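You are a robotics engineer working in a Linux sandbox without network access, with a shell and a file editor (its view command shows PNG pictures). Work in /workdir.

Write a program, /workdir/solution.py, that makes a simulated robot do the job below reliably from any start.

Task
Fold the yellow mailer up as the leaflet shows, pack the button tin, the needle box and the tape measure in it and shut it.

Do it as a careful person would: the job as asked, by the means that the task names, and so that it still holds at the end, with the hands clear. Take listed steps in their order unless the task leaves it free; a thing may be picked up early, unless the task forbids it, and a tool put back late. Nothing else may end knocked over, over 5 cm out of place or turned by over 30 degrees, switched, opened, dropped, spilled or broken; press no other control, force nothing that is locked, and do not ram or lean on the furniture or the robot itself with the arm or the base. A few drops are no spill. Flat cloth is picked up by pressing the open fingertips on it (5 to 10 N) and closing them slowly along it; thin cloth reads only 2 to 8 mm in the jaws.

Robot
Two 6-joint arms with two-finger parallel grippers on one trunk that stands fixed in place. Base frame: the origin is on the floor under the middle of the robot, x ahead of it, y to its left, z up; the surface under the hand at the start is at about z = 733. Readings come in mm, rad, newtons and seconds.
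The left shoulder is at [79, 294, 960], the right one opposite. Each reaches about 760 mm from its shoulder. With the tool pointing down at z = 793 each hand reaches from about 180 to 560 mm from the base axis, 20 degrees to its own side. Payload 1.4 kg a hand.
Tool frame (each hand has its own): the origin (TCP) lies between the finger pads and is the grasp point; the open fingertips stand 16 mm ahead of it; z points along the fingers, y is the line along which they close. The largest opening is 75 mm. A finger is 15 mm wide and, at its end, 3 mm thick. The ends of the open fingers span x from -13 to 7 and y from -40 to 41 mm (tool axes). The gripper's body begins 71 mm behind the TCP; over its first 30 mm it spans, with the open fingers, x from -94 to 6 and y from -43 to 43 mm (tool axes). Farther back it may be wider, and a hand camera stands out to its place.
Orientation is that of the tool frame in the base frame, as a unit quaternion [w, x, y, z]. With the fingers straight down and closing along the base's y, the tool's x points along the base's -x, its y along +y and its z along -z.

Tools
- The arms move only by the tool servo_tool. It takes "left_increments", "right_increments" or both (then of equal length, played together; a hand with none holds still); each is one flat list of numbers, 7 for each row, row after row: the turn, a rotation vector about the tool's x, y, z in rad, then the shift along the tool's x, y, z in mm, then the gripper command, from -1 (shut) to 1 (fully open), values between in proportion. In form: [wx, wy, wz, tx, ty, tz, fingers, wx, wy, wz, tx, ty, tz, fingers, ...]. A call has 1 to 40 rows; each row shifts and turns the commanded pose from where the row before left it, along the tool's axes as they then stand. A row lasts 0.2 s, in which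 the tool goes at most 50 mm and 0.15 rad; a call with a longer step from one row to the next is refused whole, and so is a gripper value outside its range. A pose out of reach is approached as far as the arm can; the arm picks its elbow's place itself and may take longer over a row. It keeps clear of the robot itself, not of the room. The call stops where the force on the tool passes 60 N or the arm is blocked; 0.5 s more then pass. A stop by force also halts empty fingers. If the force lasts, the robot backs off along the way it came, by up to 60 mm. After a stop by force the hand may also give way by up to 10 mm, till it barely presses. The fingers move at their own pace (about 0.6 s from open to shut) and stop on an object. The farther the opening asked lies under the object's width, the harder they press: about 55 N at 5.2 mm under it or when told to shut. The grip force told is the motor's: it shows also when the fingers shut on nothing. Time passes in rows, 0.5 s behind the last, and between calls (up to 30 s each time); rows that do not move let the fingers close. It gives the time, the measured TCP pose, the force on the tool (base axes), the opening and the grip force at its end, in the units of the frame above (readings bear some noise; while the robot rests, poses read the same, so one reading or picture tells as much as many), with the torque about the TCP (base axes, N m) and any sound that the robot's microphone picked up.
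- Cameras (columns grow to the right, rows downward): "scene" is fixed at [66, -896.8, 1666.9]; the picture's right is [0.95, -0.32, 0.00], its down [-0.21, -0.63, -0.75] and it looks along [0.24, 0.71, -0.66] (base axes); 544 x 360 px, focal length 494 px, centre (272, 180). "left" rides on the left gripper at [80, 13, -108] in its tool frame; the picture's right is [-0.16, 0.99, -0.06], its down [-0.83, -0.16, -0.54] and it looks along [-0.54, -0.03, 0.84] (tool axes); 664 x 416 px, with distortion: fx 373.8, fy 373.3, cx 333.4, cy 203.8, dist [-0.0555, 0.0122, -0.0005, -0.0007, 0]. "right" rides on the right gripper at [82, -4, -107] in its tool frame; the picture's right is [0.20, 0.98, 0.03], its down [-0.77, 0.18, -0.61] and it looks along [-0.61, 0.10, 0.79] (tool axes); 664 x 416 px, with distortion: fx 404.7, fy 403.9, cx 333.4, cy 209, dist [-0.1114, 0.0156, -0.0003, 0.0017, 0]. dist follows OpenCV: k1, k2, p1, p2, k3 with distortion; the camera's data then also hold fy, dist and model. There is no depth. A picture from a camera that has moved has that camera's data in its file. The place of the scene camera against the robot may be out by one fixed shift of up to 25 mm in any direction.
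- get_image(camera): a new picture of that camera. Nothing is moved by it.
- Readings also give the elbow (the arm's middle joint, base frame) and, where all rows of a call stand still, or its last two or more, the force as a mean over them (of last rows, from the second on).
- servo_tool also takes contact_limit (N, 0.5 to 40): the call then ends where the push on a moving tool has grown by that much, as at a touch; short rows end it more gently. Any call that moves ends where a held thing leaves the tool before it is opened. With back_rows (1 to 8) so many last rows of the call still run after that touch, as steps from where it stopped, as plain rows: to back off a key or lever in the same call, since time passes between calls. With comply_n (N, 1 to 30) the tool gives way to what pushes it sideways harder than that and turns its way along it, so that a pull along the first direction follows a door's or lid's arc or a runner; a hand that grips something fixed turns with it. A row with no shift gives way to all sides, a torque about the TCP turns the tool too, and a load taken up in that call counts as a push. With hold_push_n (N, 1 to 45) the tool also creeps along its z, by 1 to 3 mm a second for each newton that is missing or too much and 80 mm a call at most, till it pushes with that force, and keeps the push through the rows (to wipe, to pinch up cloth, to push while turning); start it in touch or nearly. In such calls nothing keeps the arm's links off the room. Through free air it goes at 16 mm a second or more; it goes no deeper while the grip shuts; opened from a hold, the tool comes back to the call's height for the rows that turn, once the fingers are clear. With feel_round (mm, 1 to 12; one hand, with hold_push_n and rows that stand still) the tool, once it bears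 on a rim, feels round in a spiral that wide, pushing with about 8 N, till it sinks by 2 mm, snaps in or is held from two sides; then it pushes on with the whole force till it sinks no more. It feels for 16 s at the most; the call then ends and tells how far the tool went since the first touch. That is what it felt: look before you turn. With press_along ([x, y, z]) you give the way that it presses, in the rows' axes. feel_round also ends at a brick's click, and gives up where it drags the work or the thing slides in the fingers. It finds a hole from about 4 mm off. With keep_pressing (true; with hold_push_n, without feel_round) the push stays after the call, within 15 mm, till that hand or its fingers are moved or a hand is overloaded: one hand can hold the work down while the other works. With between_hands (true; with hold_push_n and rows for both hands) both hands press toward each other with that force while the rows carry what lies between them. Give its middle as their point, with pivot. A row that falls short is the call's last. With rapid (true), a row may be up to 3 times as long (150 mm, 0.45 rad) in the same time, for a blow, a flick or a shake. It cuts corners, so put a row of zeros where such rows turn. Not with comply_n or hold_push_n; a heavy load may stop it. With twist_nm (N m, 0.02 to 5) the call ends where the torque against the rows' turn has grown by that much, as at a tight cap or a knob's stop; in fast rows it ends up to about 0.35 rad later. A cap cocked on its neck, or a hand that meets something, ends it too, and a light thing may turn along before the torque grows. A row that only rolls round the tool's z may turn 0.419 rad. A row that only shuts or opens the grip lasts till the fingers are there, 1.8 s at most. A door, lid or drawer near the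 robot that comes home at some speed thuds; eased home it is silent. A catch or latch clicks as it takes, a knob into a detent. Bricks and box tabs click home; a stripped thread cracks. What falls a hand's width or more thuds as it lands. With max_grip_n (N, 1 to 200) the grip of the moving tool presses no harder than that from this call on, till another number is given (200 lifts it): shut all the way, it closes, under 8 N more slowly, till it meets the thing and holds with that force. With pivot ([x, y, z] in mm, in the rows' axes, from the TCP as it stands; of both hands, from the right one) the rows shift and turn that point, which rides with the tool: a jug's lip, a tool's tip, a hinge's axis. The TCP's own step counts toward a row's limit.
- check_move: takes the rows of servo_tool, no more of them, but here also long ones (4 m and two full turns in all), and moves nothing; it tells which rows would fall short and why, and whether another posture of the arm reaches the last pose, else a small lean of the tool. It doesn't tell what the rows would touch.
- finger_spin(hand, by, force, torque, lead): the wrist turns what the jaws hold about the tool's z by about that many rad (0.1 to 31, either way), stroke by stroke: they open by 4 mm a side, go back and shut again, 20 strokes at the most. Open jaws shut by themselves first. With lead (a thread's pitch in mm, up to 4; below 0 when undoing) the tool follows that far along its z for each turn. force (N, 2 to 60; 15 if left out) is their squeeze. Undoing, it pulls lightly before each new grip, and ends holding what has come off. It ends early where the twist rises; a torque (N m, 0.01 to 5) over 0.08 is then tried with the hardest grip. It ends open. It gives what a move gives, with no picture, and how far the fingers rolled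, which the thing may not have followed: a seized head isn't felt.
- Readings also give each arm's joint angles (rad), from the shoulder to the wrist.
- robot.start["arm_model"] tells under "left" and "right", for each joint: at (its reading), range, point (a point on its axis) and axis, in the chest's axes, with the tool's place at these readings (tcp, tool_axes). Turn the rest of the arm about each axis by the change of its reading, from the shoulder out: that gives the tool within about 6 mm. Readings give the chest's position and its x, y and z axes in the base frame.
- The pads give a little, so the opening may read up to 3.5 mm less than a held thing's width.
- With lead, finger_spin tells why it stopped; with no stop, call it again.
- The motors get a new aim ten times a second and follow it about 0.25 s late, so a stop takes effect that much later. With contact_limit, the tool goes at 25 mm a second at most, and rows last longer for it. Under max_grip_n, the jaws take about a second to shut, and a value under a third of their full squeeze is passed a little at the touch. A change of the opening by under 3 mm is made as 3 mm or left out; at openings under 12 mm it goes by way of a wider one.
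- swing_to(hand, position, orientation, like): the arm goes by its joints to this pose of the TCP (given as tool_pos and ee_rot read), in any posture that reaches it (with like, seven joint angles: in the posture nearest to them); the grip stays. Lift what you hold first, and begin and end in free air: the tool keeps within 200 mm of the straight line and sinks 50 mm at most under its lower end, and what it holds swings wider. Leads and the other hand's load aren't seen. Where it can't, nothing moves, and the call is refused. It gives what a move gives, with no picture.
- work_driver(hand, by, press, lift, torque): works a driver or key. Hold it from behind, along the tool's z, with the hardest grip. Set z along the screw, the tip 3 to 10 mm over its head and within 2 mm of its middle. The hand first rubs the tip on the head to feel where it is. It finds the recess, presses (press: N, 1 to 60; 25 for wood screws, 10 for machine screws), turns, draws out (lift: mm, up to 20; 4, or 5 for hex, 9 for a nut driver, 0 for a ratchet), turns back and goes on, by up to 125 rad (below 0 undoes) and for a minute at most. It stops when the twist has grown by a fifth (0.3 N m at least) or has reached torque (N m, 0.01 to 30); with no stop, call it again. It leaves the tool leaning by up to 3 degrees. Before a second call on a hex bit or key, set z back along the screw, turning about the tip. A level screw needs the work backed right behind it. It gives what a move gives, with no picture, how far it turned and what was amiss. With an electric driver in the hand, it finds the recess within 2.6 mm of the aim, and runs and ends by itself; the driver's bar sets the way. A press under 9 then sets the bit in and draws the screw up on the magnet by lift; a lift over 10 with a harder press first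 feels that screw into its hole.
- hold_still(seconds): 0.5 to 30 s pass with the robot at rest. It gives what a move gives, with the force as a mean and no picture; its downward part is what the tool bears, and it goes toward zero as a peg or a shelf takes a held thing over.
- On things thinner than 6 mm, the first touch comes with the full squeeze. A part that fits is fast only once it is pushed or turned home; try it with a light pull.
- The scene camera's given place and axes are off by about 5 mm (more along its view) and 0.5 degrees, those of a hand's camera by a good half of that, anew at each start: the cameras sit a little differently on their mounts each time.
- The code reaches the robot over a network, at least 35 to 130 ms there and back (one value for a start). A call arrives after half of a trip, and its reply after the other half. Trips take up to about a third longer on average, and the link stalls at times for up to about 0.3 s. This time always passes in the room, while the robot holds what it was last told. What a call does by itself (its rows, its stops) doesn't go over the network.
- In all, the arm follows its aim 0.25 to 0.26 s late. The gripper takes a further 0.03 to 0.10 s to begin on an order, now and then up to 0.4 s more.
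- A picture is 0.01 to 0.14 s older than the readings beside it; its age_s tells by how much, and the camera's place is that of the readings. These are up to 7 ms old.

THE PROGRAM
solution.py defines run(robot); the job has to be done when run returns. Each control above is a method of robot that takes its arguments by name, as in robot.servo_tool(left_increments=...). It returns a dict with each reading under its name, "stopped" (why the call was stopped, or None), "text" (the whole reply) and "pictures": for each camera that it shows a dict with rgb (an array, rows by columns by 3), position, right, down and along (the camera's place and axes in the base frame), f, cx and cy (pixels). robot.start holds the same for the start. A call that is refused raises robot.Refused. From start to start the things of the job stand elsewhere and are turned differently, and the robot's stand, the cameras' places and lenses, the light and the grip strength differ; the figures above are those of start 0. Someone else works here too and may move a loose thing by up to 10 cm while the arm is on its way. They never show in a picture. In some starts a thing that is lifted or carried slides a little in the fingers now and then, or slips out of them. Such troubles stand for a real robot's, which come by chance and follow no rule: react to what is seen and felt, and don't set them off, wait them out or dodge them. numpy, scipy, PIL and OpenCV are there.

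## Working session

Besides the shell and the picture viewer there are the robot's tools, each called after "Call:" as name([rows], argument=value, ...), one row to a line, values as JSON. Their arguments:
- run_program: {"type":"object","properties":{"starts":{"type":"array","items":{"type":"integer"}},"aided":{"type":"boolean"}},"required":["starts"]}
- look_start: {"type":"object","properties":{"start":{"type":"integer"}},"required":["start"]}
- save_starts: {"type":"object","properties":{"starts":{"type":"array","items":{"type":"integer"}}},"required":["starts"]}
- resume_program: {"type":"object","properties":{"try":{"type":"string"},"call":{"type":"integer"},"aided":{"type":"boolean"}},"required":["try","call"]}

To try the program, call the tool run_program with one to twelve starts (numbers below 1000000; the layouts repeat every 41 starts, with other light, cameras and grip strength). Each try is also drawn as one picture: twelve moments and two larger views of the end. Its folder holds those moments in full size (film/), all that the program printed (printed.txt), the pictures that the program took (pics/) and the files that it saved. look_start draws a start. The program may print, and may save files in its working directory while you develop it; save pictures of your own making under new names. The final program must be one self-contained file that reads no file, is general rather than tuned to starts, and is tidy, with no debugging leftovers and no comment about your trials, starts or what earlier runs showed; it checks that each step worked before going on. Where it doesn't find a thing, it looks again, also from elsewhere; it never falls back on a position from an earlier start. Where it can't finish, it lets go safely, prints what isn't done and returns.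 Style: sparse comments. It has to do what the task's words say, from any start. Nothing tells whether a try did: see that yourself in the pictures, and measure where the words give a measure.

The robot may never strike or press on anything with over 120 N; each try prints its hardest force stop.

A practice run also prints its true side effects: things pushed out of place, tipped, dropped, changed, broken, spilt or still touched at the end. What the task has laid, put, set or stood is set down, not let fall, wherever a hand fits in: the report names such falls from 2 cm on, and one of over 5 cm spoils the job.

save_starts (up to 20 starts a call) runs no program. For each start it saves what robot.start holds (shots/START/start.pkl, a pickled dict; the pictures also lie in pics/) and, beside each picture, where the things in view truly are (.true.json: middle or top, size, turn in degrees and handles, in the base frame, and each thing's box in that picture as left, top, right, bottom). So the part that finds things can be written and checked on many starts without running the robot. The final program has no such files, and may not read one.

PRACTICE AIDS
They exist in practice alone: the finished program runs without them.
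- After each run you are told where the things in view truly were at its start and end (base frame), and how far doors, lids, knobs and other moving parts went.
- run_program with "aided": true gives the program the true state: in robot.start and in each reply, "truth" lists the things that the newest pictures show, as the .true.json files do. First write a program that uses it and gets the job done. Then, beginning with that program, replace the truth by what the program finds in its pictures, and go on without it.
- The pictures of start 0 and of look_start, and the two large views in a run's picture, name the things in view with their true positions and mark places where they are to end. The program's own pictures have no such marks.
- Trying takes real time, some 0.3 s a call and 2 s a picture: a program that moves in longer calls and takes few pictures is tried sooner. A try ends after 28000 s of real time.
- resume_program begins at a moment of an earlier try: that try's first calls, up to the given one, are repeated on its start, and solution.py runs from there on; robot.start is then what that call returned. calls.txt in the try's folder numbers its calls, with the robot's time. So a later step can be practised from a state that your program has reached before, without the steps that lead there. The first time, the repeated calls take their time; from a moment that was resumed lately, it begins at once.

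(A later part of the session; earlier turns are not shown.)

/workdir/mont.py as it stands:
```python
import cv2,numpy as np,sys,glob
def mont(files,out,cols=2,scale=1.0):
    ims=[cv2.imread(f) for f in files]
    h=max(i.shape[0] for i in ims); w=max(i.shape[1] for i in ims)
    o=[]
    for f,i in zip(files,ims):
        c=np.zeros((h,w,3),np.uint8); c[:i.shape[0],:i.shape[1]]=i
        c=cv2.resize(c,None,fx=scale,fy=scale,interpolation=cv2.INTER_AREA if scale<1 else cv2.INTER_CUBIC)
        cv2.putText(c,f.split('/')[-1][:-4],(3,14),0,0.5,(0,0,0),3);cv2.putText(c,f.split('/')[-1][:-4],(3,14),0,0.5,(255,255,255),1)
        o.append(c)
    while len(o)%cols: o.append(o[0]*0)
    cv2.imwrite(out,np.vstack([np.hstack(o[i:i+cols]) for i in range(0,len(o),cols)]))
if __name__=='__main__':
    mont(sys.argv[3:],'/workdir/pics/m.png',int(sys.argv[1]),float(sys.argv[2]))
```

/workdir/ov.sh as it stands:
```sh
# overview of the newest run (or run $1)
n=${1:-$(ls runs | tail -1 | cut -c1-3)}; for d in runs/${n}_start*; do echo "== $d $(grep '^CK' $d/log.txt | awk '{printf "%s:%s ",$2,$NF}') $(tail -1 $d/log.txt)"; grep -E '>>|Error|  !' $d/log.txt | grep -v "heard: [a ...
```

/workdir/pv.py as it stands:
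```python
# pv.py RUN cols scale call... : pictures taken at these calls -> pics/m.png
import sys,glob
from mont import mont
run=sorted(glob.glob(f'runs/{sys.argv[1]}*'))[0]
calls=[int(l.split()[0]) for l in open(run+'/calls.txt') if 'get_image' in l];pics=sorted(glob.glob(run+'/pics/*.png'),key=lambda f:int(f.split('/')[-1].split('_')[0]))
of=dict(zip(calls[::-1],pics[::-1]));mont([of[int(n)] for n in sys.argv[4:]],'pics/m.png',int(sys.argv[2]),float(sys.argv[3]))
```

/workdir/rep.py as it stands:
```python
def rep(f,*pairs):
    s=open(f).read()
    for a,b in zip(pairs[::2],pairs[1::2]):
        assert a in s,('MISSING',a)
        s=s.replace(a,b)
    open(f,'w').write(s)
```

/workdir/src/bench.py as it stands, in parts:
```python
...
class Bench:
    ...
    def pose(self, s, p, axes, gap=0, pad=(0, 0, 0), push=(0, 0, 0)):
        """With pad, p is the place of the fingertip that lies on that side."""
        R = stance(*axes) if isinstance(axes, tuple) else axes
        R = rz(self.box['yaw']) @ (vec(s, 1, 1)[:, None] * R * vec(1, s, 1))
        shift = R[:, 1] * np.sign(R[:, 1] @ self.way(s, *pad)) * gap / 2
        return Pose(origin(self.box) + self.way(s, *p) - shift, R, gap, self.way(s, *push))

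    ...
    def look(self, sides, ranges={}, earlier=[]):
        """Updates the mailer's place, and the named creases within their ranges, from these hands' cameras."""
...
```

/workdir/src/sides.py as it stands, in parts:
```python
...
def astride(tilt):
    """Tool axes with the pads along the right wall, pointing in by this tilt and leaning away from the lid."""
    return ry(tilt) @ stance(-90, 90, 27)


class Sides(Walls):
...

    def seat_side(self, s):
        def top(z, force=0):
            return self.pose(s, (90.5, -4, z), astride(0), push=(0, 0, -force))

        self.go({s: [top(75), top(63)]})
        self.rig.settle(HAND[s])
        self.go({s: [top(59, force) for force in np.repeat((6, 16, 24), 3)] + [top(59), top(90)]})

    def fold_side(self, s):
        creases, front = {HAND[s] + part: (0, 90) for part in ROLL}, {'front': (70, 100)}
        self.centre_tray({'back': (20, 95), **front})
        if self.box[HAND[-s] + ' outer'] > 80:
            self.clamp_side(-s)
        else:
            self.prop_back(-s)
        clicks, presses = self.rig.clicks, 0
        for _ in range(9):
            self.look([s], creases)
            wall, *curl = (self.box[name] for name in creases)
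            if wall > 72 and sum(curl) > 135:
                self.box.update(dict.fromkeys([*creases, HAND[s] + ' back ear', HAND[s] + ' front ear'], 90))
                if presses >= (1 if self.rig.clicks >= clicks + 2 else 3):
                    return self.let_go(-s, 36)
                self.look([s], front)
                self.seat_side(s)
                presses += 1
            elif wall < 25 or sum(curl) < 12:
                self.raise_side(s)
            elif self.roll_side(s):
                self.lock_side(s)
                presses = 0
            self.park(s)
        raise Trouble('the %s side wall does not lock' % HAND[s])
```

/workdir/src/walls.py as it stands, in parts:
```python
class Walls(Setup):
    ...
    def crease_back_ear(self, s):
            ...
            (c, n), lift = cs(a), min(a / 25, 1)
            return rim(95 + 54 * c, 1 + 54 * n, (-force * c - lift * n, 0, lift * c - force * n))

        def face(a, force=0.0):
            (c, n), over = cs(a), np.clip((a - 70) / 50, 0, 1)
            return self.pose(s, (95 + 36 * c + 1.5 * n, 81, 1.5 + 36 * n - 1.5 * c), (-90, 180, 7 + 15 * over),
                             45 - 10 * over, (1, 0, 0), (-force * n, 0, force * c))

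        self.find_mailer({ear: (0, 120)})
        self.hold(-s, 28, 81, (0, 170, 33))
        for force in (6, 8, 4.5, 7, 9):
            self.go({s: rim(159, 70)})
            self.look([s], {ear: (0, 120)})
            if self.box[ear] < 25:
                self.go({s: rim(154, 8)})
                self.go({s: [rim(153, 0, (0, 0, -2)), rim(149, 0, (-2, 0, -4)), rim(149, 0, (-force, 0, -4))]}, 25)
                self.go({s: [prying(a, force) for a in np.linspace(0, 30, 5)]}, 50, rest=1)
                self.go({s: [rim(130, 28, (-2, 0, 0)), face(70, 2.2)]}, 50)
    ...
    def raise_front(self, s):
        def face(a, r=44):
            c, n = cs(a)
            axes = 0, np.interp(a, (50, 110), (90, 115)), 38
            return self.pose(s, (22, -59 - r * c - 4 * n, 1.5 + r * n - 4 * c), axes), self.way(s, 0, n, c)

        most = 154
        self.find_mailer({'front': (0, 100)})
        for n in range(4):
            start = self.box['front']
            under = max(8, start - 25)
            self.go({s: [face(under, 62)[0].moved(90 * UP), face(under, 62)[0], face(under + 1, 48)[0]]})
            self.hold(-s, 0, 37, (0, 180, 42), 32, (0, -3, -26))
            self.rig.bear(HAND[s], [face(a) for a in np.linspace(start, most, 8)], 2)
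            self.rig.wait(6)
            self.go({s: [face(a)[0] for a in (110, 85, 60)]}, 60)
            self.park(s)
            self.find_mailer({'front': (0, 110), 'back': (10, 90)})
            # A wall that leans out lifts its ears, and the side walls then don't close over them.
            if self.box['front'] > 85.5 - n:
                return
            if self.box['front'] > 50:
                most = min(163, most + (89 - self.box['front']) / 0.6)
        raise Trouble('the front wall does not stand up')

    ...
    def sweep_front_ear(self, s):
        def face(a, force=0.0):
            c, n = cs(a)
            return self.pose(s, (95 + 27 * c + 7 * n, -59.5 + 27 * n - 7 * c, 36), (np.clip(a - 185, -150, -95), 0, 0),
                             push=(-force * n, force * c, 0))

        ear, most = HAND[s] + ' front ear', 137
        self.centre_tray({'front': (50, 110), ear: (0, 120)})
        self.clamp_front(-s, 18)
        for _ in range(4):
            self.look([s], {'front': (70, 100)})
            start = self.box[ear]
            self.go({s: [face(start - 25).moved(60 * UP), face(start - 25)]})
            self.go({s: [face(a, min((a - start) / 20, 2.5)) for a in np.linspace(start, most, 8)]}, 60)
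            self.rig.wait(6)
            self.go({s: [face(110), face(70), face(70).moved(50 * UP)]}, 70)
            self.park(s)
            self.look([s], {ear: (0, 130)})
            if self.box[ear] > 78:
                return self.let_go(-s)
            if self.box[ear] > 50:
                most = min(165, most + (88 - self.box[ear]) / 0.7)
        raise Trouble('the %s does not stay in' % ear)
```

```bash
cd /workdir && sed -i 's/grep -v "heard: \[a-z ,\]\*click"/grep -v -E "heard: [a-z ,]*click|held thing left"/' ov.sh && sh ov.sh 109 140 7
```

```text
== runs/109_start1 0:50 1:113 2:163 3:185 4:208 5:255 6:296 7:324 8:356 9:378 10:469 11:561 12:600 13:633 14:670 15:699 16:728 17:767 18:844  real 1667s
== runs/109_start10 0:50 1:137 2:187 3:209 4:232 5:279 6:342 7:393 8:425 9:457 10:559 11:672 12:718  real 2008s
  >> trouble: the needle box is not to be found
  >> trouble: the needle box is not to be found
== runs/109_start11 0:50 1:137 2:187 3:209 4:232 5:279 6:320 7:349 8:382 9:404 10:511 11:614 12:651 13:686 14:721 15:750 16:794 17:833 18:906  real 1946s
== runs/109_start2 0:50 1:165 2:215 3:237 4:260 5:307 6:348 7:378 8:410 9:432 10:522 11:641 12:689 13:722 14:773 15:802 16:831 17:870  real 2435s
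  >> trouble: the lid does not stay shut
  >> trouble: the lid does not stay shut
  >> trouble: the lid does not stay shut
== runs/109_start3 0:50 1:153 2:203 3:225 4:248 5:295 6:336 7:364 8:396 9:418 10:537 11:639 12:708 13:740 14:773 15:802 16:831 17:870 18:945  real 1982s
== runs/109_start39 0:50 1:120 2:170 3:192 4:215 5:262 6:303 7:357 8:390 9:412 10:511 11:626 12:663 13:707 14:744 15:773 16:802 17:841 18:918  real 1953s
== runs/109_start4 0:50 1:146 2:196 3:218 4:241 5:288 6:329 7:358 8:391 9:413 10:543 11:648 12:685 13:721  real 1552s
  >> trouble: the tape measure is out of reach
  >> trouble: the tape measure is out of reach
  >> trouble: the tape measure is out of reach
== runs/109_start5 0:50  real 215s
  >> trouble: the mailer is out of reach
  >> trouble: the mailer is out of reach
  >> trouble: the mailer is out of reach
== runs/109_start6 0:50 1:116 2:166 3:188 4:211 5:258 6:299 7:328 8:370 9:392 10:485 11:607 12:646 13:692 14:726 15:755 16:784 17:823 18:916  real 1918s
== runs/109_start8 0:50 1:114 2:164 3:186 4:209 5:256 6:297 7:327 8:359 9:381 10:488 11:594 12:631 13:665 14:700 15:729 16:758 17:797 18:873  real 1854s
```

```bash
cd /workdir && for s in 4 3 2; do echo == $s; sed -n '/^CK 9/,/^CK 11/p' runs/109_start$s/log.txt | grep -v -E 'held thing|raise_side|resync| f=[0-9]*~[0-9]* box' | cut -c1-130; done; for s in 10 39; do echo == $s; sed -n '/^CK 5/,/^CK 7/p' runs/109_start$s/log.txt | cut -c1-130; done; grep -h -A1 '^CK 9' runs/109*/log.txt | grep -o 'f=[0-9~]*' | tr '\n' ' '
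```

```text
== 4
CK 9 sweep_front_ear -1 call 413
 418  642s look_round 909 0.89: f=88~88 b=~40 box(406,1,-90) err(1,0,0)
 425  654s fold_side 384 0.85: b=91 Ro=~-1 Rt=~2 Ri=~-0 box(407,0,-89) err(0,3,0) l e(4,-1,2) P(0,0,-16) g2
 461  686s fold_side 364 0.87: Ro=~54 Rt=46~44 Ri=2~5 box(406,-2,-89) err(0,0,0) l e(4,0,3) P(0,0,-16) g2
      bear 0.0
 504  751s fold_side 403 0.83: Ro=~89 Rt=70~95 Ri=~94 RfE=90 LbE=87 box(410,0,-88) err(-1,4,1) r e(-1,2,7) P(0,0,0) g74 l e(4,-1,0
 515  768s fold_side 397 0.87: Ro=~89 Rt=71~95 Ri=~94 box(413,-1,-87) err(0,4,0) l e(4,-1,0) P(0,0,-16) g2
 527  785s fold_side 409 0.87: Ro=~89 Rt=72~95 Ri=~94 box(413,-2,-87) err(1,3,0) l e(4,-1,0) P(0,0,-16) g2
 539  803s fold_side 402 0.86: Ro=~89 Rt=72~95 Ri=~94 box(413,-2,-87) err(1,3,0) l e(4,-1,0) P(0,0,-16) g2
 543  810s fold_side: box(413,-2,-87) err(3,4,1) l e(-3,-10,-9) P(0,0,0) g36
CK 10 fold_side 1 call 543
 550  818s look_round 873 0.86: f=~87 b=~92 Ro=90 Ri=107 box(411,-5,-88) err(0,1,1)
 555  827s fold_side 359 0.77: b=84 Lo=~-1 Lt=~1 Li=~-1 box(410,-6,-88) err(0,-1,1) r e(-2,4,3) P(0,0,-16) g8
 591  859s fold_side 293 0.78: Lo=~55 Lt=44~44 Li=2~1 box(411,-4,-88) err(0,1,0) r e(-2,2,2) P(0,0,-16) g8
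      bear 0.0
 633  923s fold_side 354 0.74: Lo=~79 Lt=78~90 Li=~88 box(414,-10,-88) err(2,-5,0) r e(-3,3,2) P(0,0,-16) g8
  ! 640 ['heard: click, click']
 644  939s fold_side 351 0.74: Lo=~79 Lt=80~90 Li=~90 box(415,-8,-88) err(3,-3,0) r e(-3,3,2) P(0,0,-16) g8
 648  946s fold_side: Rt=70 box(415,-8,-88) err(5,-3,0) r e(2,-6,-4) P(0,0,0) g36
CK 11 fold_side -1 call 648
== 3
CK 9 sweep_front_ear -1 call 418
 423  650s look_round 864 0.87: f=87~87 b=~39 box(404,2,-89) err(1,0,0)
 430  663s fold_side 363 0.82: b=91 Ro=~1 Rt=~-1 Ri=-0~-0 box(405,5,-89) err(1,3,0) tilt1 l e(1,-1,-1) P(0,0,-16) g2
 466  696s fold_side 348 0.86: Ro=~53 Rt=47~42 Ri=2~9 box(402,3,-88) err(0,0,0) l e(2,-1,0) P(0,0,-16) g2
      bear 0.0
 509  764s fold_side 376 0.86: Ro=~89 Rt=77~91 Ri=~90 LbE=88 box(403,6,-87) err(0,4,0) r e(-1,4,7) P(0,0,0) g75 l e(-1,-3,-1) P(0,
 521  782s fold_side 378 0.88: Ro=~89 Rt=80~91 Ri=~90 box(405,5,-87) err(1,2,0) l e(-1,-4,-1) P(0,0,-16) g2
  ! 529 ['heard: click, click']
 533  800s fold_side 384 0.89: Ro=~88 Rt=90~92 Ri=~90 box(405,4,-88) err(1,2,0) l e(-1,-3,-1) P(0,0,-16) g2
 537  807s fold_side: box(405,4,-88) err(1,2,0) l e(-6,-10,-10) P(0,0,0) g36
CK 10 fold_side 1 call 537
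 544  816s look_round 878 0.87: f=88~88 b=~92 Ro=90 Ri=90 box(404,3,-87) err(1,0,0)
 549  825s fold_side 359 0.77: Lo=~-0 Lt=0~-0 Li=-0~-0 box(403,4,-87) err(-1,0,0) r e(-3,6,4) P(0,0,-16) g9
 585  859s fold_side 325 0.82: Lo=~53 Lt=46~49 Li=2~-1 box(404,4,-88) err(1,0,0) r e(-4,6,4) P(0,0,-16) g9
      bear 0.0
  ! 615 ['heard: click, click']
 623  921s fold_side 288 0.74: Lo=~84 Lt=82~74 Li=~77 box(407,2,-88) err(1,-2,-1) r e(-4,7,4) P(0,0,-16) g9
 635  939s fold_side 325 0.75: Lo=~79 Lt=93~90 Li=~88 box(409,3,-88) err(3,-2,0) r e(-4,7,3) P(0,0,-16) g9
 639  945s fold_side: LfE=90 box(409,3,-88) err(3,-2,0) r e(3,-6,-4) P(0,0,0) g36
CK 11 fold_side -1 call 639
== 2
CK 9 sweep_front_ear -1 call 432
 437  653s look_round 933 0.90: f=87~87 b=~40 box(405,-3,-92) err(0,0,1)
 444  666s fold_side 399 0.87: b=90 Ro=~-0 Rt=~0 Ri=~-0 LbE=89 box(407,-6,-90) err(0,1,1) l e(3,2,3) P(0,0,-16) g2
 480  697s fold_side 341 0.83: Ro=~54 Rt=36~36 Ri=2~-1 box(391,9,-101) err(-1,-2,1) l e(-2,5,3) P(0,0,-16) g2
      bear 0.0
 506  736s fold_side 359 0.78: Ro=~79 Rt=81~91 Ri=~81 LbE=100 box(392,12,-100) err(0,3,1) l e(-3,1,2) P(0,0,-16) g2
 518  754s fold_side 364 0.84: Ro=~87 Rt=93~86 Ri=~85 box(393,11,-100) err(1,2,1) l e(-3,1,2) P(0,0,-16) g2
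 522  761s fold_side: LbE=91 box(393,11,-100) err(2,4,0) l e(-2,-10,-8) P(0,0,0) g36
CK 10 fold_side 1 call 522
 529  770s look_round 849 0.85: f=~88 b=~90 Ro=90 Ri=86 box(391,7,-100) err(1,0,0)
 540  788s look_round 891 0.88: f=~90 b=~90 box(403,1,-89) err(1,0,1)
 545  796s fold_side 333 0.81: Lo=~-0 Lt=~1 Li=~0 box(402,1,-89) err(-1,-2,1) r e(-4,3,2) P(0,0,-16) g9
 581  827s fold_side 345 0.89: Lo=~53 Lt=46~47 Li=2~-1 box(403,1,-90) err(0,0,0) r e(-4,3,2) P(0,0,-16) g9
      bear 0.0
  ! 616 ['heard: click, click']
 625  893s fold_side 336 0.85: Lo=~89 Lt=80~90 Li=~88 box(405,0,-90) err(0,-1,0) r e(-4,2,2) P(0,0,-16) g9 l e(0,3,7) P(0,0,0) g75
 637  910s fold_side 337 0.83: Lo=~90 Lt=82~89 Li=~90 LfE=90 box(400,9,-89) err(1,-1,1) tilt1 r e(-12,-2,1) P(0,0,-16) g9
 641  916s fold_side: box(400,9,-89) err(1,-1,1) r e(4,-7,-4) P(0,0,0) g36
CK 11 fold_side -1 call 641
== 10
CK 5 raise_back -1 call 279
 283  398s look_round 669 0.87: f=0~1 b=~42 box(400,1,-89) err(-1,0,-1)
 300  423s look_round 661 0.86: b=~42 box(435,-3,-89) err(-2,0,-1)
  ! 306 ['stopped in row 15 (left hand): the held thing left the tool; the commanded pose is now the measured one']
      resync right (-5,-4,0) (3,2,1)
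      resync left (0,-1,-1) (0,0,0)
 322  468s look_round 702 0.87: f=10~10 b=~32 LbE=86 box(428,-8,-90) err(-1,1,0) r e(5,-1,5) P(0,0,0) g75
 340  506s look_round 658 0.84: f=27~27 b=~38 box(434,-13,-88) err(-1,0,0)
 342  510s start_front: box(434,-13,-88) err(-1,0,0)
CK 6 start_front -1 call 342
 346  512s look_round 677 0.85: f=27~27 box(434,-13,-89) err(-2,0,0)
      bear 12.0
 368  554s look_round 716 0.75: f=86~85 b=~39 RfE=-13 LfE=-13 box(437,-14,-89) err(1,1,0)
      bear 12.0
 391  598s look_round 706 0.75: f=92~92 b=~39 RfE=-32 LfE=-32 box(438,-16,-89) err(0,0,0)
 393  602s raise_front: box(438,-16,-89) err(0,0,0)
CK 7 raise_front 1 call 393
== 39
CK 5 raise_back -1 call 262
 266  373s look_round 699 0.92: f=0~1 b=~41 box(326,6,-89) err(0,0,-1)
 283  401s look_round 685 0.91: b=~42 box(434,0,-89) err(0,-3,0)
 301  438s look_round 674 0.86: f=20~21 b=~41 box(437,3,-89) err(-1,-2,0)
 303  441s start_front: box(437,3,-89) err(-1,-2,0)
CK 6 start_front -1 call 303
 307  443s look_round 674 0.87: f=20~21 box(437,3,-89) err(-1,-1,0)
      bear 0.0
 331  487s look_round 712 0.86: f=44~41 b=~40 box(449,-2,-85) err(0,-2,0)
      bear 10.7
 355  533s look_round 765 0.78: f=86~86 b=~40 RfE=-12 LfE=-12 box(453,-5,-85) err(0,-2,0)
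 357  537s raise_front: box(453,-5,-85) err(0,-2,0)
CK 7 raise_front 1 call 357
f=87~87 f=90~90 f=87~87 f=87~87 f=87~87 f=87~87 f=88~88 f=87~87 f=87~88 
```

```bash
cd /workdir && python3 - <<'E'
from rep import rep
rep('src/sides.py',"""    def seat_side(self, s):
        def top(z, force=0):
            return self.pose(s, (90.5, -4, z), astride(0), push=(0, 0, -force))
""","""    def seat_side(self, s, x):
        def top(z, force=0):
            return self.pose(s, (x, -4, z), astride(0), 4, push=(0, 0, -force))
""","""        for _ in range(9):
            self.look([s], creases)""","""        for _ in range(10):
            self.look([s], creases)""","""                if presses >= (1 if self.rig.clicks >= clicks + 2 else 3):""","""                if presses >= (1 if self.rig.clicks >= clicks + 2 else 5):""",
"self.seat_side(s)\n","self.seat_side(s, (94.5, 92.5, 96.5, 90.5, 94)[presses])\n")
rep('src/walls.py',"> 85.5 - n","> 84 - n","most + (89 - self.box['front'])","most + (87 - self.box['front'])","ear: (0, 120)})\n        self.clamp_front","ear: (-35, 120)})\n        self.clamp_front","self.look([s], {ear: (0, 130)})","self.look([s], {ear: (-35, 130)})")
E
for s in 4 10; do echo == $s; sed -n '/^CK 12/,$p' runs/109_start$s/log.txt | grep -v -E 'resync' | head -22 | cut -c1-130; done; echo == 5; cut -c1-130 runs/109_start5/log.txt | grep -v seen; echo == 2;  sed -n '/^CK 16/,$p' runs/109_start2/log.txt | cut -c1-150 | head -20;  echo == 6;  sed -n '/^CK 17/,$p' runs/109_start6/log.txt | cut -c1-150
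```

```text
== 4
CK 12 pack button tin call 685
 689 1007s look_round 819 0.84: box(412,-4,-88) err(2,1,0)
 693   needle box (395,384,723) seen (397,386,722,13) true(398,386,736,14,0)
 697   needle box (397,386,722) seen (395,384,724,9) true(398,386,736,14,0)
 716 1046s look_round 806 0.83: box(412,-3,-88) err(2,2,0)
 721 1052s pack: box(412,-3,-88) err(2,2,0)
CK 13 pack needle box call 721
 725 1058s look_round 807 0.83: box(412,-4,-88) err(2,1,0)
 729   tape measure (397,-383,723) seen (399,-385,722,10) true(395,-388,735,174,0)
 733   tape measure (399,-385,722) seen (355,-363,722,5) true(349,-365,735,174,0)
 739   tape measure (399,-385,722) seen (352,-363,722,13) true(349,-365,735,174,0)
 744   tape measure (352,-363,722) seen (353,-360,722,0) true(349,-365,735,174,0)
 748   tape measure (353,-360,722) seen (350,-360,722,4) true(349,-365,735,174,0)
 768 1116s look_round 812 0.83: box(413,-4,-88) err(2,1,0)
 776   tape measure (430,-54,722) seen (465,-78,722,0) true(431,-50,738,-53,0)
  >> trouble: the tape measure is out of reach
 790 1151s look_round 790 0.82: box(412,-4,-88) err(2,1,0)
  >> trouble: the tape measure is out of reach
 808 1175s look_round 799 0.83: box(412,-4,-88) err(2,1,0)
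  >> trouble: the tape measure is out of reach
FAILED
 825 1197s end: box(412,-4,-88) err(2,1,0)
== 10
CK 12 pack button tin call 718
 722 1078s look_round 815 0.85: box(411,1,-87) err(4,1,0)
 726   needle box (396,-384,728) seen (392,-384,728,166) true(391,-386,740,166,0)
 730   needle box (392,-384,728) seen (392,-384,729,166) true(391,-386,740,166,0)
 749 1116s look_round 803 0.84: box(416,4,-87) err(3,0,-1)
 757   needle box (413,-6,727) seen None true(415,-8,743,-175,0)
  >> trouble: the needle box is not to be found
 820 1197s look_round 802 0.83: box(418,4,-86) err(3,0,0)
 831 1214s look_round 812 0.84: box(407,2,-90) err(3,0,0)
 839   needle box (412,-4,727) seen None true(406,-7,743,-176,0)
 869   needle box (404,-4,727) seen None true(406,-7,743,-176,0)
 899   needle box (404,-8,727) seen None true(406,-7,743,-176,0)
 953   needle box (408,-4,727) seen None true(406,-7,743,-176,0)
  >> trouble: the needle box is not to be found
1041 1460s look_round 806 0.84: box(410,5,-87) err(3,0,0)
1049   needle box (408,-4,727) seen None true(408,-8,743,-176,0)
1079   needle box (408,-4,727) seen None true(408,-8,743,-176,0)
1133   needle box (408,-4,727) seen None true(408,-8,743,-176,0)
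1163   needle box (408,-8,727) seen None true(408,-8,743,-176,0)
1218   needle box (408,-4,727) seen None true(408,-8,743,-176,0)
1272   needle box (408,-4,727) seen None true(408,-8,743,-176,0)
LIMIT
== 5
  50   59s survey: box(388,-250,20) err(0,0,0)
CK 0 survey call 50
 120  158s look_round 414 0.91: box(388,-250,20) err(0,0,0)
 131  175s look_round 511 0.95: box(362,-177,20) err(1,0,0)
 142  192s look_round 541 0.95: box(336,-105,21) err(2,0,-1)
  >> trouble: the mailer is out of reach
 156  206s look_round 540 0.96: box(335,-104,21) err(2,0,-1)
  >> trouble: the mailer is out of reach
 170  220s look_round 534 0.95: box(335,-104,21) err(2,0,-1)
  >> trouble: the mailer is out of reach
FAILED
 183  232s end: box(335,-104,21) err(2,0,-1)
real 215s
== 2
CK 16 fold_wing -1 call 831
 839 1227s look_round 1916 0.83: lid=~-2 tuck=-0~-2 box(408,5,-88) err(2,0,0)
 868 1274s look_round 1888 0.80: lid=~-1 tuck=60~70 box(400,3,-88) err(1,0,0)
 870 1278s crease_tuck: box(400,3,-88) err(1,0,0)
CK 17 crease_tuck 1 call 870
 878 1283s look_round 1895 0.79: lid=~-2 tuck=60~73 box(399,3,-88) err(1,0,0)
 913 1325s tuck_in 126 0.70: lid=56~52 tuck=112~113 box(403,4,-86) err(0,0,1) r e(2,-3,-1) P(0,5,-3) g38 l e(0,4,1) P(2,-5,-1) g0
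 938 1363s look_round 1938 0.86: lid=89~85 tuck=91~130 LW=89 box(396,8,-86) err(1,1,0)
 942 1371s lid_is_down 540 0.95: lid=89~87 tuck=91~78 box(394,8,-85) err(0,1,1)
 957 1398s look_round 1771 0.91: lid=81~80 tuck=97~127 box(402,13,-85) err(2,0,0)
 961 1406s lid_is_down 500 0.91: lid=81~80 tuck=97~115 box(400,14,-85) err(0,1,0)
 976 1433s look_round 1809 0.92: lid=82~81 tuck=96~125 box(406,18,-85) err(2,0,1)
 980 1441s lid_is_down 506 0.93: lid=82~81 tuck=96~115 box(405,19,-85) err(0,1,1)
 995 1467s look_round 1802 0.90: lid=82~81 tuck=96~126 box(411,23,-85) err(2,0,1)
 999 1475s lid_is_down 505 0.91: lid=82~81 tuck=96~115 box(409,24,-85) err(0,1,1)
  >> trouble: the lid does not stay shut
1024 1513s look_round 1853 0.92: lid=82~81 tuck=96~123 box(416,28,-86) err(3,0,0)
1028 1521s lid_is_down 497 0.92: lid=82~81 tuck=96~115 box(414,29,-86) err(1,1,0)
1043 1547s look_round 1832 0.92: lid=82~81 tuck=96~127 box(421,32,-86) err(3,0,0)
1047 1555s lid_is_down 497 0.95: lid=82~81 tuck=96~115 box(418,33,-86) err(0,0,0)
== 6
CK 17 crease_tuck 1 call 823
 831 1221s look_round 1757 0.82: lid=~-3 tuck=60~61 box(405,3,-87) err(2,0,0)
 866 1260s tuck_in 121 0.76: lid=57~57 tuck=113~127 box(407,4,-85) err(-1,-2,0) r e(1,-2,-2) P(0,6,-3) g40 l e(-1,3,2) P(2,-5,-1) g0
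 888 1292s look_round 1872 0.87: lid=91~87 tuck=88~123 RW=89 LW=89 box(403,6,-84) err(1,1,0)
 892 1300s lid_is_down 437 0.78: lid=91~86 tuck=88~67 box(401,5,-84) err(0,0,1)
 907 1327s look_round 1959 0.91: lid=91~86 tuck=89~129 box(410,14,-84) err(1,1,0)
 911 1336s lid_is_down 466 0.81: lid=91~88 tuck=89~75 box(410,12,-83) err(1,0,1)
 916 1343s shut: box(410,12,-83) err(1,0,1)
CK 18 shut 1 call 916
real 1918s
```

```bash
cd /workdir && cat src/lid.py
```

```text
FLAPS = {'lid': (-2, 96), 'tuck': (30, 130)}


def spot(panel, p, lid=0, tuck=0, wing=0):
    R, t = fold({'back': 90, 'lid': lid, 'tuck': tuck, 'right wing': wing})[panel]
    return R @ p + t, R


class Lid(Pack):
    """Folds the lid's wings and tuck in, and shuts it. The tuck's spring against the front wall keeps it shut."""

    def tuck_grip(self, s, tilt, lid, tuck, push=(0, 0, 0), gap=0, out=0):
        p, _ = spot('tuck', vec(58 + 0.77 * out, 248 + 0.64 * out, 0), lid, tuck)
        return self.pose(s, p, rx(lid + tuck) @ stance(0, 180, tilt), gap, push=rx(lid) @ push)

    def take_tuck(self, s, tilt, force):
        flaps = max(0, self.box['lid']), max(0, self.box['tuck'])
        self.go({s: [self.tuck_grip(s, 53, *flaps, gap=40, out=65), self.tuck_grip(s, tilt, *flaps, gap=40)]})
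        if not 0.8 < self.grip(s) < 7:
            raise Trouble('the tuck is not in the fingers')
        self.box['lid'] = 0
        self.go({s: [self.tuck_grip(s, tilt, 0, flaps[1], -push * UP) for push in (0, force)]}, 50)

    def fold_wing(self, s):
        def pinch(a, gap=0, out=0):
            p, _ = spot('right wing', vec(113 + out, 192 + 0.8 * out, 0), wing=a)
            return self.pose(s, p, (-a, 180 - a, 52), gap)

        def astride(x, gap, force=0, z=122):
            return self.pose(s, (x, 65, z), (0, 180, 55), gap, (0, 1, 0), (-force, 0, 0))

        def braced(force):
            return self.aim(-s).moved(push=self.way(s, force, 0, -7))

        wing, squeeze = HAND[s] + ' wing', 27
        self.posts = BESIDE_LID
        self.centre_tray({wing: (0, 120), 'lid': (-2, 40)})
        self.take_tuck(-s, 53, 7)
        for _ in range(4):
            start = self.box[wing]
            if start < 50:
                self.go({s: [pinch(start, 40, 55), pinch(start, 40)]})
                if 0.8 < self.grip(s) < 7:
                    self.go({s: [pinch(a) for a in np.linspace(start, 115, 8)]})
                    self.rig.wait(3)
                    self.go({s: [pinch(a) for a in (100, 85, 70)]})
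                    start = 65
                self.let_go(s)
            if start >= 50:
                self.go({s: [astride(150, 40, z=166), astride(118, 39)]})
                self.go({s: [astride(104, 38, 1), astride(92, 37, 3), astride(55, 35, 3), astride(45, squeeze, 1)],
                         -s: [braced(force) for force in (1, 3, 3, 1)]}, 40)
                self.rig.wait(5)
                self.go({s: [astride(48, 48), astride(55, 70), astride(120, 70), astride(150, 70, z=166)],
                         -s: braced(0)}, 70)
            self.park(s)
            self.look([s], {wing: (0, 120)})
            if self.box[wing] > 81:
                return self.let_go(-s)
            if self.box[wing] > 68:
                squeeze = max(14, squeeze - (88 - self.box[wing]))
        raise Trouble('the %s does not stay in' % wing)

    def crease_tuck(self, s):
        """The hand cannot turn far enough by itself, so the mailer rocks back a little for the rest."""
        def twist(a, force):
            lean = rx(-max(0, 0.55 * (a - 58)))
            self.go({s: self.swung(self.tuck_grip(s, 32, 0, a), (0, 60, 0), lean, lean @ (0, force, -4)),
                     -s: self.swung(self.on_front(-s), (0, 60, 0), lean, lean @ (0, -force, 0))}, 50)

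        for _ in range(4):
            self.centre_tray({'lid': (-2, 40), 'tuck': (0, 90)})
            if self.box['tuck'] > 48:
                return
            self.take_tuck(s, 32, 2)
            self.clamp_front(-s, 0)
            for a in np.linspace(self.box['tuck'] + 15, 98, 7):
                twist(a, 1.4 + a / 150)
            self.rig.wait(8)
            twist(80, 1.3)
            twist(57, 0)
            self.let_go(s)
            self.let_go(-s)
            self.box['tuck'] = 55
        raise Trouble('the tuck does not stay folded')

    def flaps(self):
        return vec(self.box['lid'], self.box['tuck'])

    def on_ridge(self, s, lid, tuck):
        """One fingertip on the tuck and the other on the lid, astride the crease between them."""
        p = spot('tuck', vec(0, 261, -1.5), lid, tuck)[0]
        _, y, z = spot('lid', vec(0, 193, -1.5), lid)[0] - p
        lean = rx(np.clip(np.degrees(np.arctan2(z, y)), 0, 30))
        return self.pose(s, p + 2 * UP, lean @ stance(0, 180, 35), min(np.hypot(y, z), 46), (0, -1, 0))

    def on_lid(self, s, lid, lean=0, gap=66, force=0):
        p = spot('lid', vec(0, 193, -1.5), lid)[0]
        return self.pose(s, p + 2 * UP, rx(lean) @ stance(0, 180, 35), gap, (0, 1, 0), (0, 0, -force))

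    def behind(self, s, x=0, off=0):
        return self.pose(s, (x, 66.5 + off, 42 + x / 5), (-80, 188, 62))

    def tuck_in(self, s):
        """This hand bends the tuck in and lowers the lid, while the other backs the mailer."""
        def steer(*stages):
            steps = [step for a, b in zip(passed[-1:] + list(stages), stages)
                     for step in np.linspace(a, b, 2 + int(abs((b - a) / (3, 5)).max()))[1:]]
            self.rig.follow({HAND[s]: [self.on_ridge(s, *step) for step in steps], HAND[-s]: [self.behind(-s)]})
            self.box.update(lid=steps[-1][0], tuck=steps[-1][1])
            passed.extend(stages)

        passed = [self.flaps()]
        lid, near, entry = max(0, self.box['lid']), self.on_ridge(s, *passed[0]), self.behind(-s, 125, 14)
        self.go({-s: [*self.rig.detour(HAND[-s], entry), self.behind(-s, 0, 12), self.behind(-s, 0, 1)]})
        self.go({s: [*self.rig.detour(HAND[s], near.moved(self.way(s, 120, 0, 22))), near.moved(22 * UP)]})
        self.go({s: near.moved(5 * UP)}, 60)
        self.rig.settle(*HANDS)
        steer(vec(lid + 15, 78), vec(np.clip(lid + 28, 40, 52), 88), vec(53, 116))
        self.look(HAND, {'lid': (35, 80), 'tuck': (55, 140)})
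        inside = self.box['tuck'] > 95
        if inside:
            steer(vec(72, 113))
            self.go({s: [self.on_lid(s, 74, 16, 48, 3), self.on_lid(s, 77, 5, force=3)], -s: self.behind(-s)}, 20)
        else:
            self.go({s: [self.on_ridge(s, *stage).moved(6 * UP) for stage in passed[::-1]] + [near.moved(25 * UP)],
                     -s: self.behind(-s)}, 50)
        return inside

    def press_lid(self, s):
        self.go({s: [self.on_lid(s, 88, force=4), self.on_lid(s, 90, force=14)]}, 40, rest=3)
        self.rig.wait(6)
        self.go({s: [self.on_lid(s, 88), self.on_lid(s, 88).moved(50 * UP)]}, 60)
        self.box.update(lid=90, tuck=90)

    def lid_is_down(self):
        """Looks along the top of the mailer from both sides."""
        self.go({s: self.rig.detour(HAND[s], self.pose(s, (125, -25, 85), (0, 180, 50), 75)) for s in HAND})
        self.look(HAND, FLAPS)
        self.park(*HAND)
        return self.box['lid'] > 87

    def shut(self, s):
        for _ in range(5):
            self.centre_tray(FLAPS)
            if self.box['lid'] > 80 and self.lid_is_down():
                return
            if self.box['lid'] > 66:
                self.go({s: [self.on_lid(s, 66).moved(self.way(s, x, 0, 25)) for x in (120, 0)]})
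                self.press_lid(s)
                continue
            if self.tuck_in(s):
                self.press_lid(s)
            self.go({s: self.aim(s).moved(self.way(s, 120, 0, 0)), -s: [self.behind(-s, 0, 12), self.behind(-s, 125, 14)]})
        raise Trouble('the lid does not stay shut')
```

```bash
cd /workdir; for s in 1 3 8 39 11; do sed -n '/^CK 17/,$p' runs/109_start$s/log.txt | grep -E 'tuck_in|lid_is|click' | cut -c1-70 | tr '\n' ' '; echo; done; grep -h -E 'fold_wing [0-9]+ ' runs/109_start2/log.txt | cut -c1-80; python3 pv.py 109_start2 2 0.75 941 942 960 961
```

```text
 810 1167s tuck_in 113 0.77: lid=55~53 tuck=118~138 box(406,-1,-86) er  839 1210s lid_is_down 467 0.75: lid=91~89 tuck=88~80 box(404,4,-87) e 
 911 1370s tuck_in 115 0.77: lid=54~52 tuck=116~140 box(410,4,-89) err  940 1415s lid_is_down 418 0.84: lid=91~89 tuck=88~77 box(410,6,-87) e 
 840 1241s tuck_in 142 0.81: lid=56~54 tuck=115~107 box(412,-9,-85) er  868 1285s lid_is_down 457 0.76: lid=91~89 tuck=89~73 box(406,-7,-85)  
 884 1313s tuck_in 104 0.85: lid=57~57 tuck=117~128 box(414,-3,-87) er  913 1357s lid_is_down 444 0.81: lid=91~88 tuck=89~75 box(391,-8,-86)  
 876 1309s tuck_in 103 0.69: lid=56~54 tuck=114~108 box(395,-3,-88) er  901 1351s lid_is_down 393 0.79: lid=91~88 tuck=88~78 box(389,-2,-88)  
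 798 1159s fold_wing 492 0.87: RW=87~88 box(406,7,-87) err(1,3,1) l e(0,2,-4) P(
CK 15 fold_wing 1 call 802
 827 1216s fold_wing 499 0.90: LW=87~86 box(406,3,-88) err(0,-1,0) r e(0,-1,-3) 
```

View /workdir/pics/m.png

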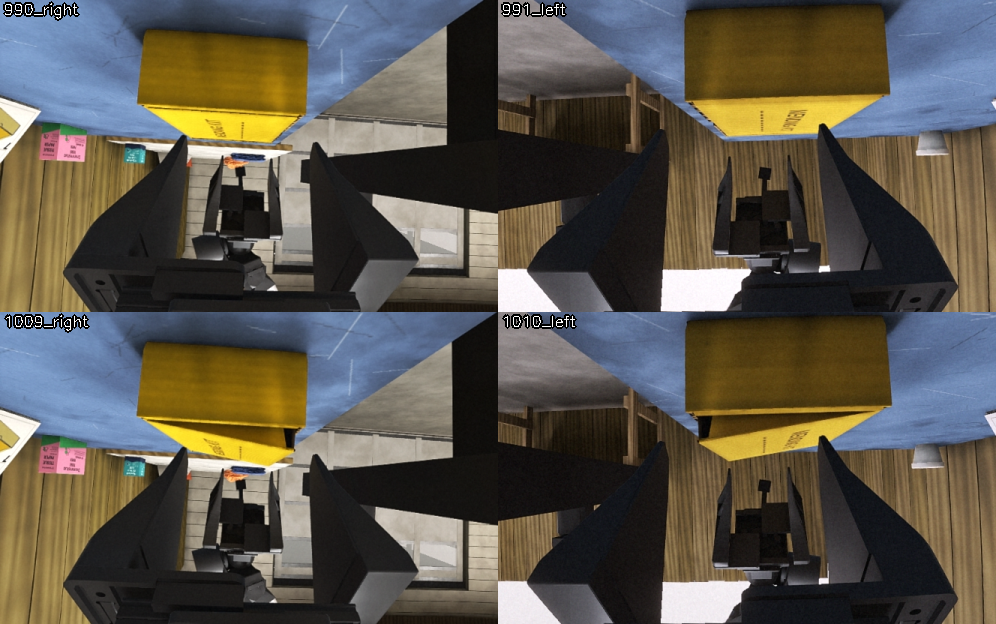

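```bash
cd /workdir && cut -c1-120 runs/106_start2/log.txt | tail -24
```

```text
    861 e(-1,1,1)P(0,0,-2) e(1,-1,0)P(-1,1,1) L7 T76 r(37,-4)(401,4,-90,0)
    864 e(-1,1,2)P(0,0,-2) e(0,0,2)P(-1,1,1) L12 T81 r(38,-4)(401,4,-90,0)
    867 e(-1,0,1)P(0,0,-3) e(2,-1,2)P(-1,1,0) L17 T86 r(38,-6)(400,4,-90,0)
    870 e(-1,-2,0)P(0,0,-3) e(-1,0,-1)P(-1,1,1) L24 T89 r(36,-7)(400,4,-90,0)
    873 e(1,-3,-2)P(0,0,-3) e(0,2,2)P(-1,1,1) L31 T89 r(34,-6)(402,3,-90,0)
    876 e(2,0,0)P(0,1,-3) e(-1,0,1)P(-1,0,0) L37 T89 r(31,-5)(405,2,-90,0)
    879 e(1,-1,-1)P(0,1,-2) e(0,1,1)P(0,0,0) L42 T89 r(32,-4)(406,3,-90,0)
    882 e(-2,-1,0)P(0,1,-3) e(1,2,0)P(-1,0,0) L49 T91 r(26,-1)(408,7,-90,0)
    885 e(0,-5,-2)P(0,1,-2) e(-1,2,-2)P(-1,-1,0) L57 T94 r(25,-1)(408,5,-89,0)
    888 e(3,-6,-5)P(0,3,-2) e(-1,5,2)P(-1,-2,1) L64 T99 r(23,2)(411,4,-87,0)
    891 e(3,-5,-6)P(0,5,-1) e(-2,5,2)P(0,-4,0) L63 T101 r(24,2)(411,4,-87,0)
 894 1320s tuck_in 142 0.71: b=91 lid=63~68 tuck=102~104 box(410,1,-89) err(-5,-2,0) r e(2,-5,-5) P(0,5,-1) g38 l e(-2,6
    897 e(-1,-2,-2)P(0,5,-1) e(-2,5,2)P(0,-5,0) L66 T108 r(25,1)(411,5,-87,0)
    900 e(2,-2,-4)P(1,5,-1) e(-2,3,2)P(1,-6,-1) L71 T113 r(25,-1)(409,4,-86,0)
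    903 e(3,-1,-2)P(1,5,1) e(0,0,0)P(3,-7,-2) L76 T117 r(25,-4)(406,3,-87,0)
    906 e(2,-2,-3)P(0,5,1) e(1,-1,0)P(2,-7,-2) L76 T118 r(25,-5)(405,3,-87,0)
 910 1332s   tuck_in+20: lid=78 tuck=99 RW=88 err(4,-1,1) r e(-1,5,-2) P(0,0,-3) g66
 914 1334s   press_lid+1: lid=91 tuck=88 err(4,-1,1) r e(0,5,0) P(0,0,-14) g66
 919 1343s   press_lid+3: err(4,-1,1)
 929 1355s look_round 1613 0.80: lid=91~86 tuck=88~86 box(405,2,-89) err(0,2,0)
 933 1364s lid_is_down 494 0.74: lid=91~89 tuck=88~75 box(404,-2,-89) err(-1,-2,0)
 938 1373s shut: box(404,-2,-89) err(-1,-2,0)
CK 18 shut 1 call 938
real 169s
```

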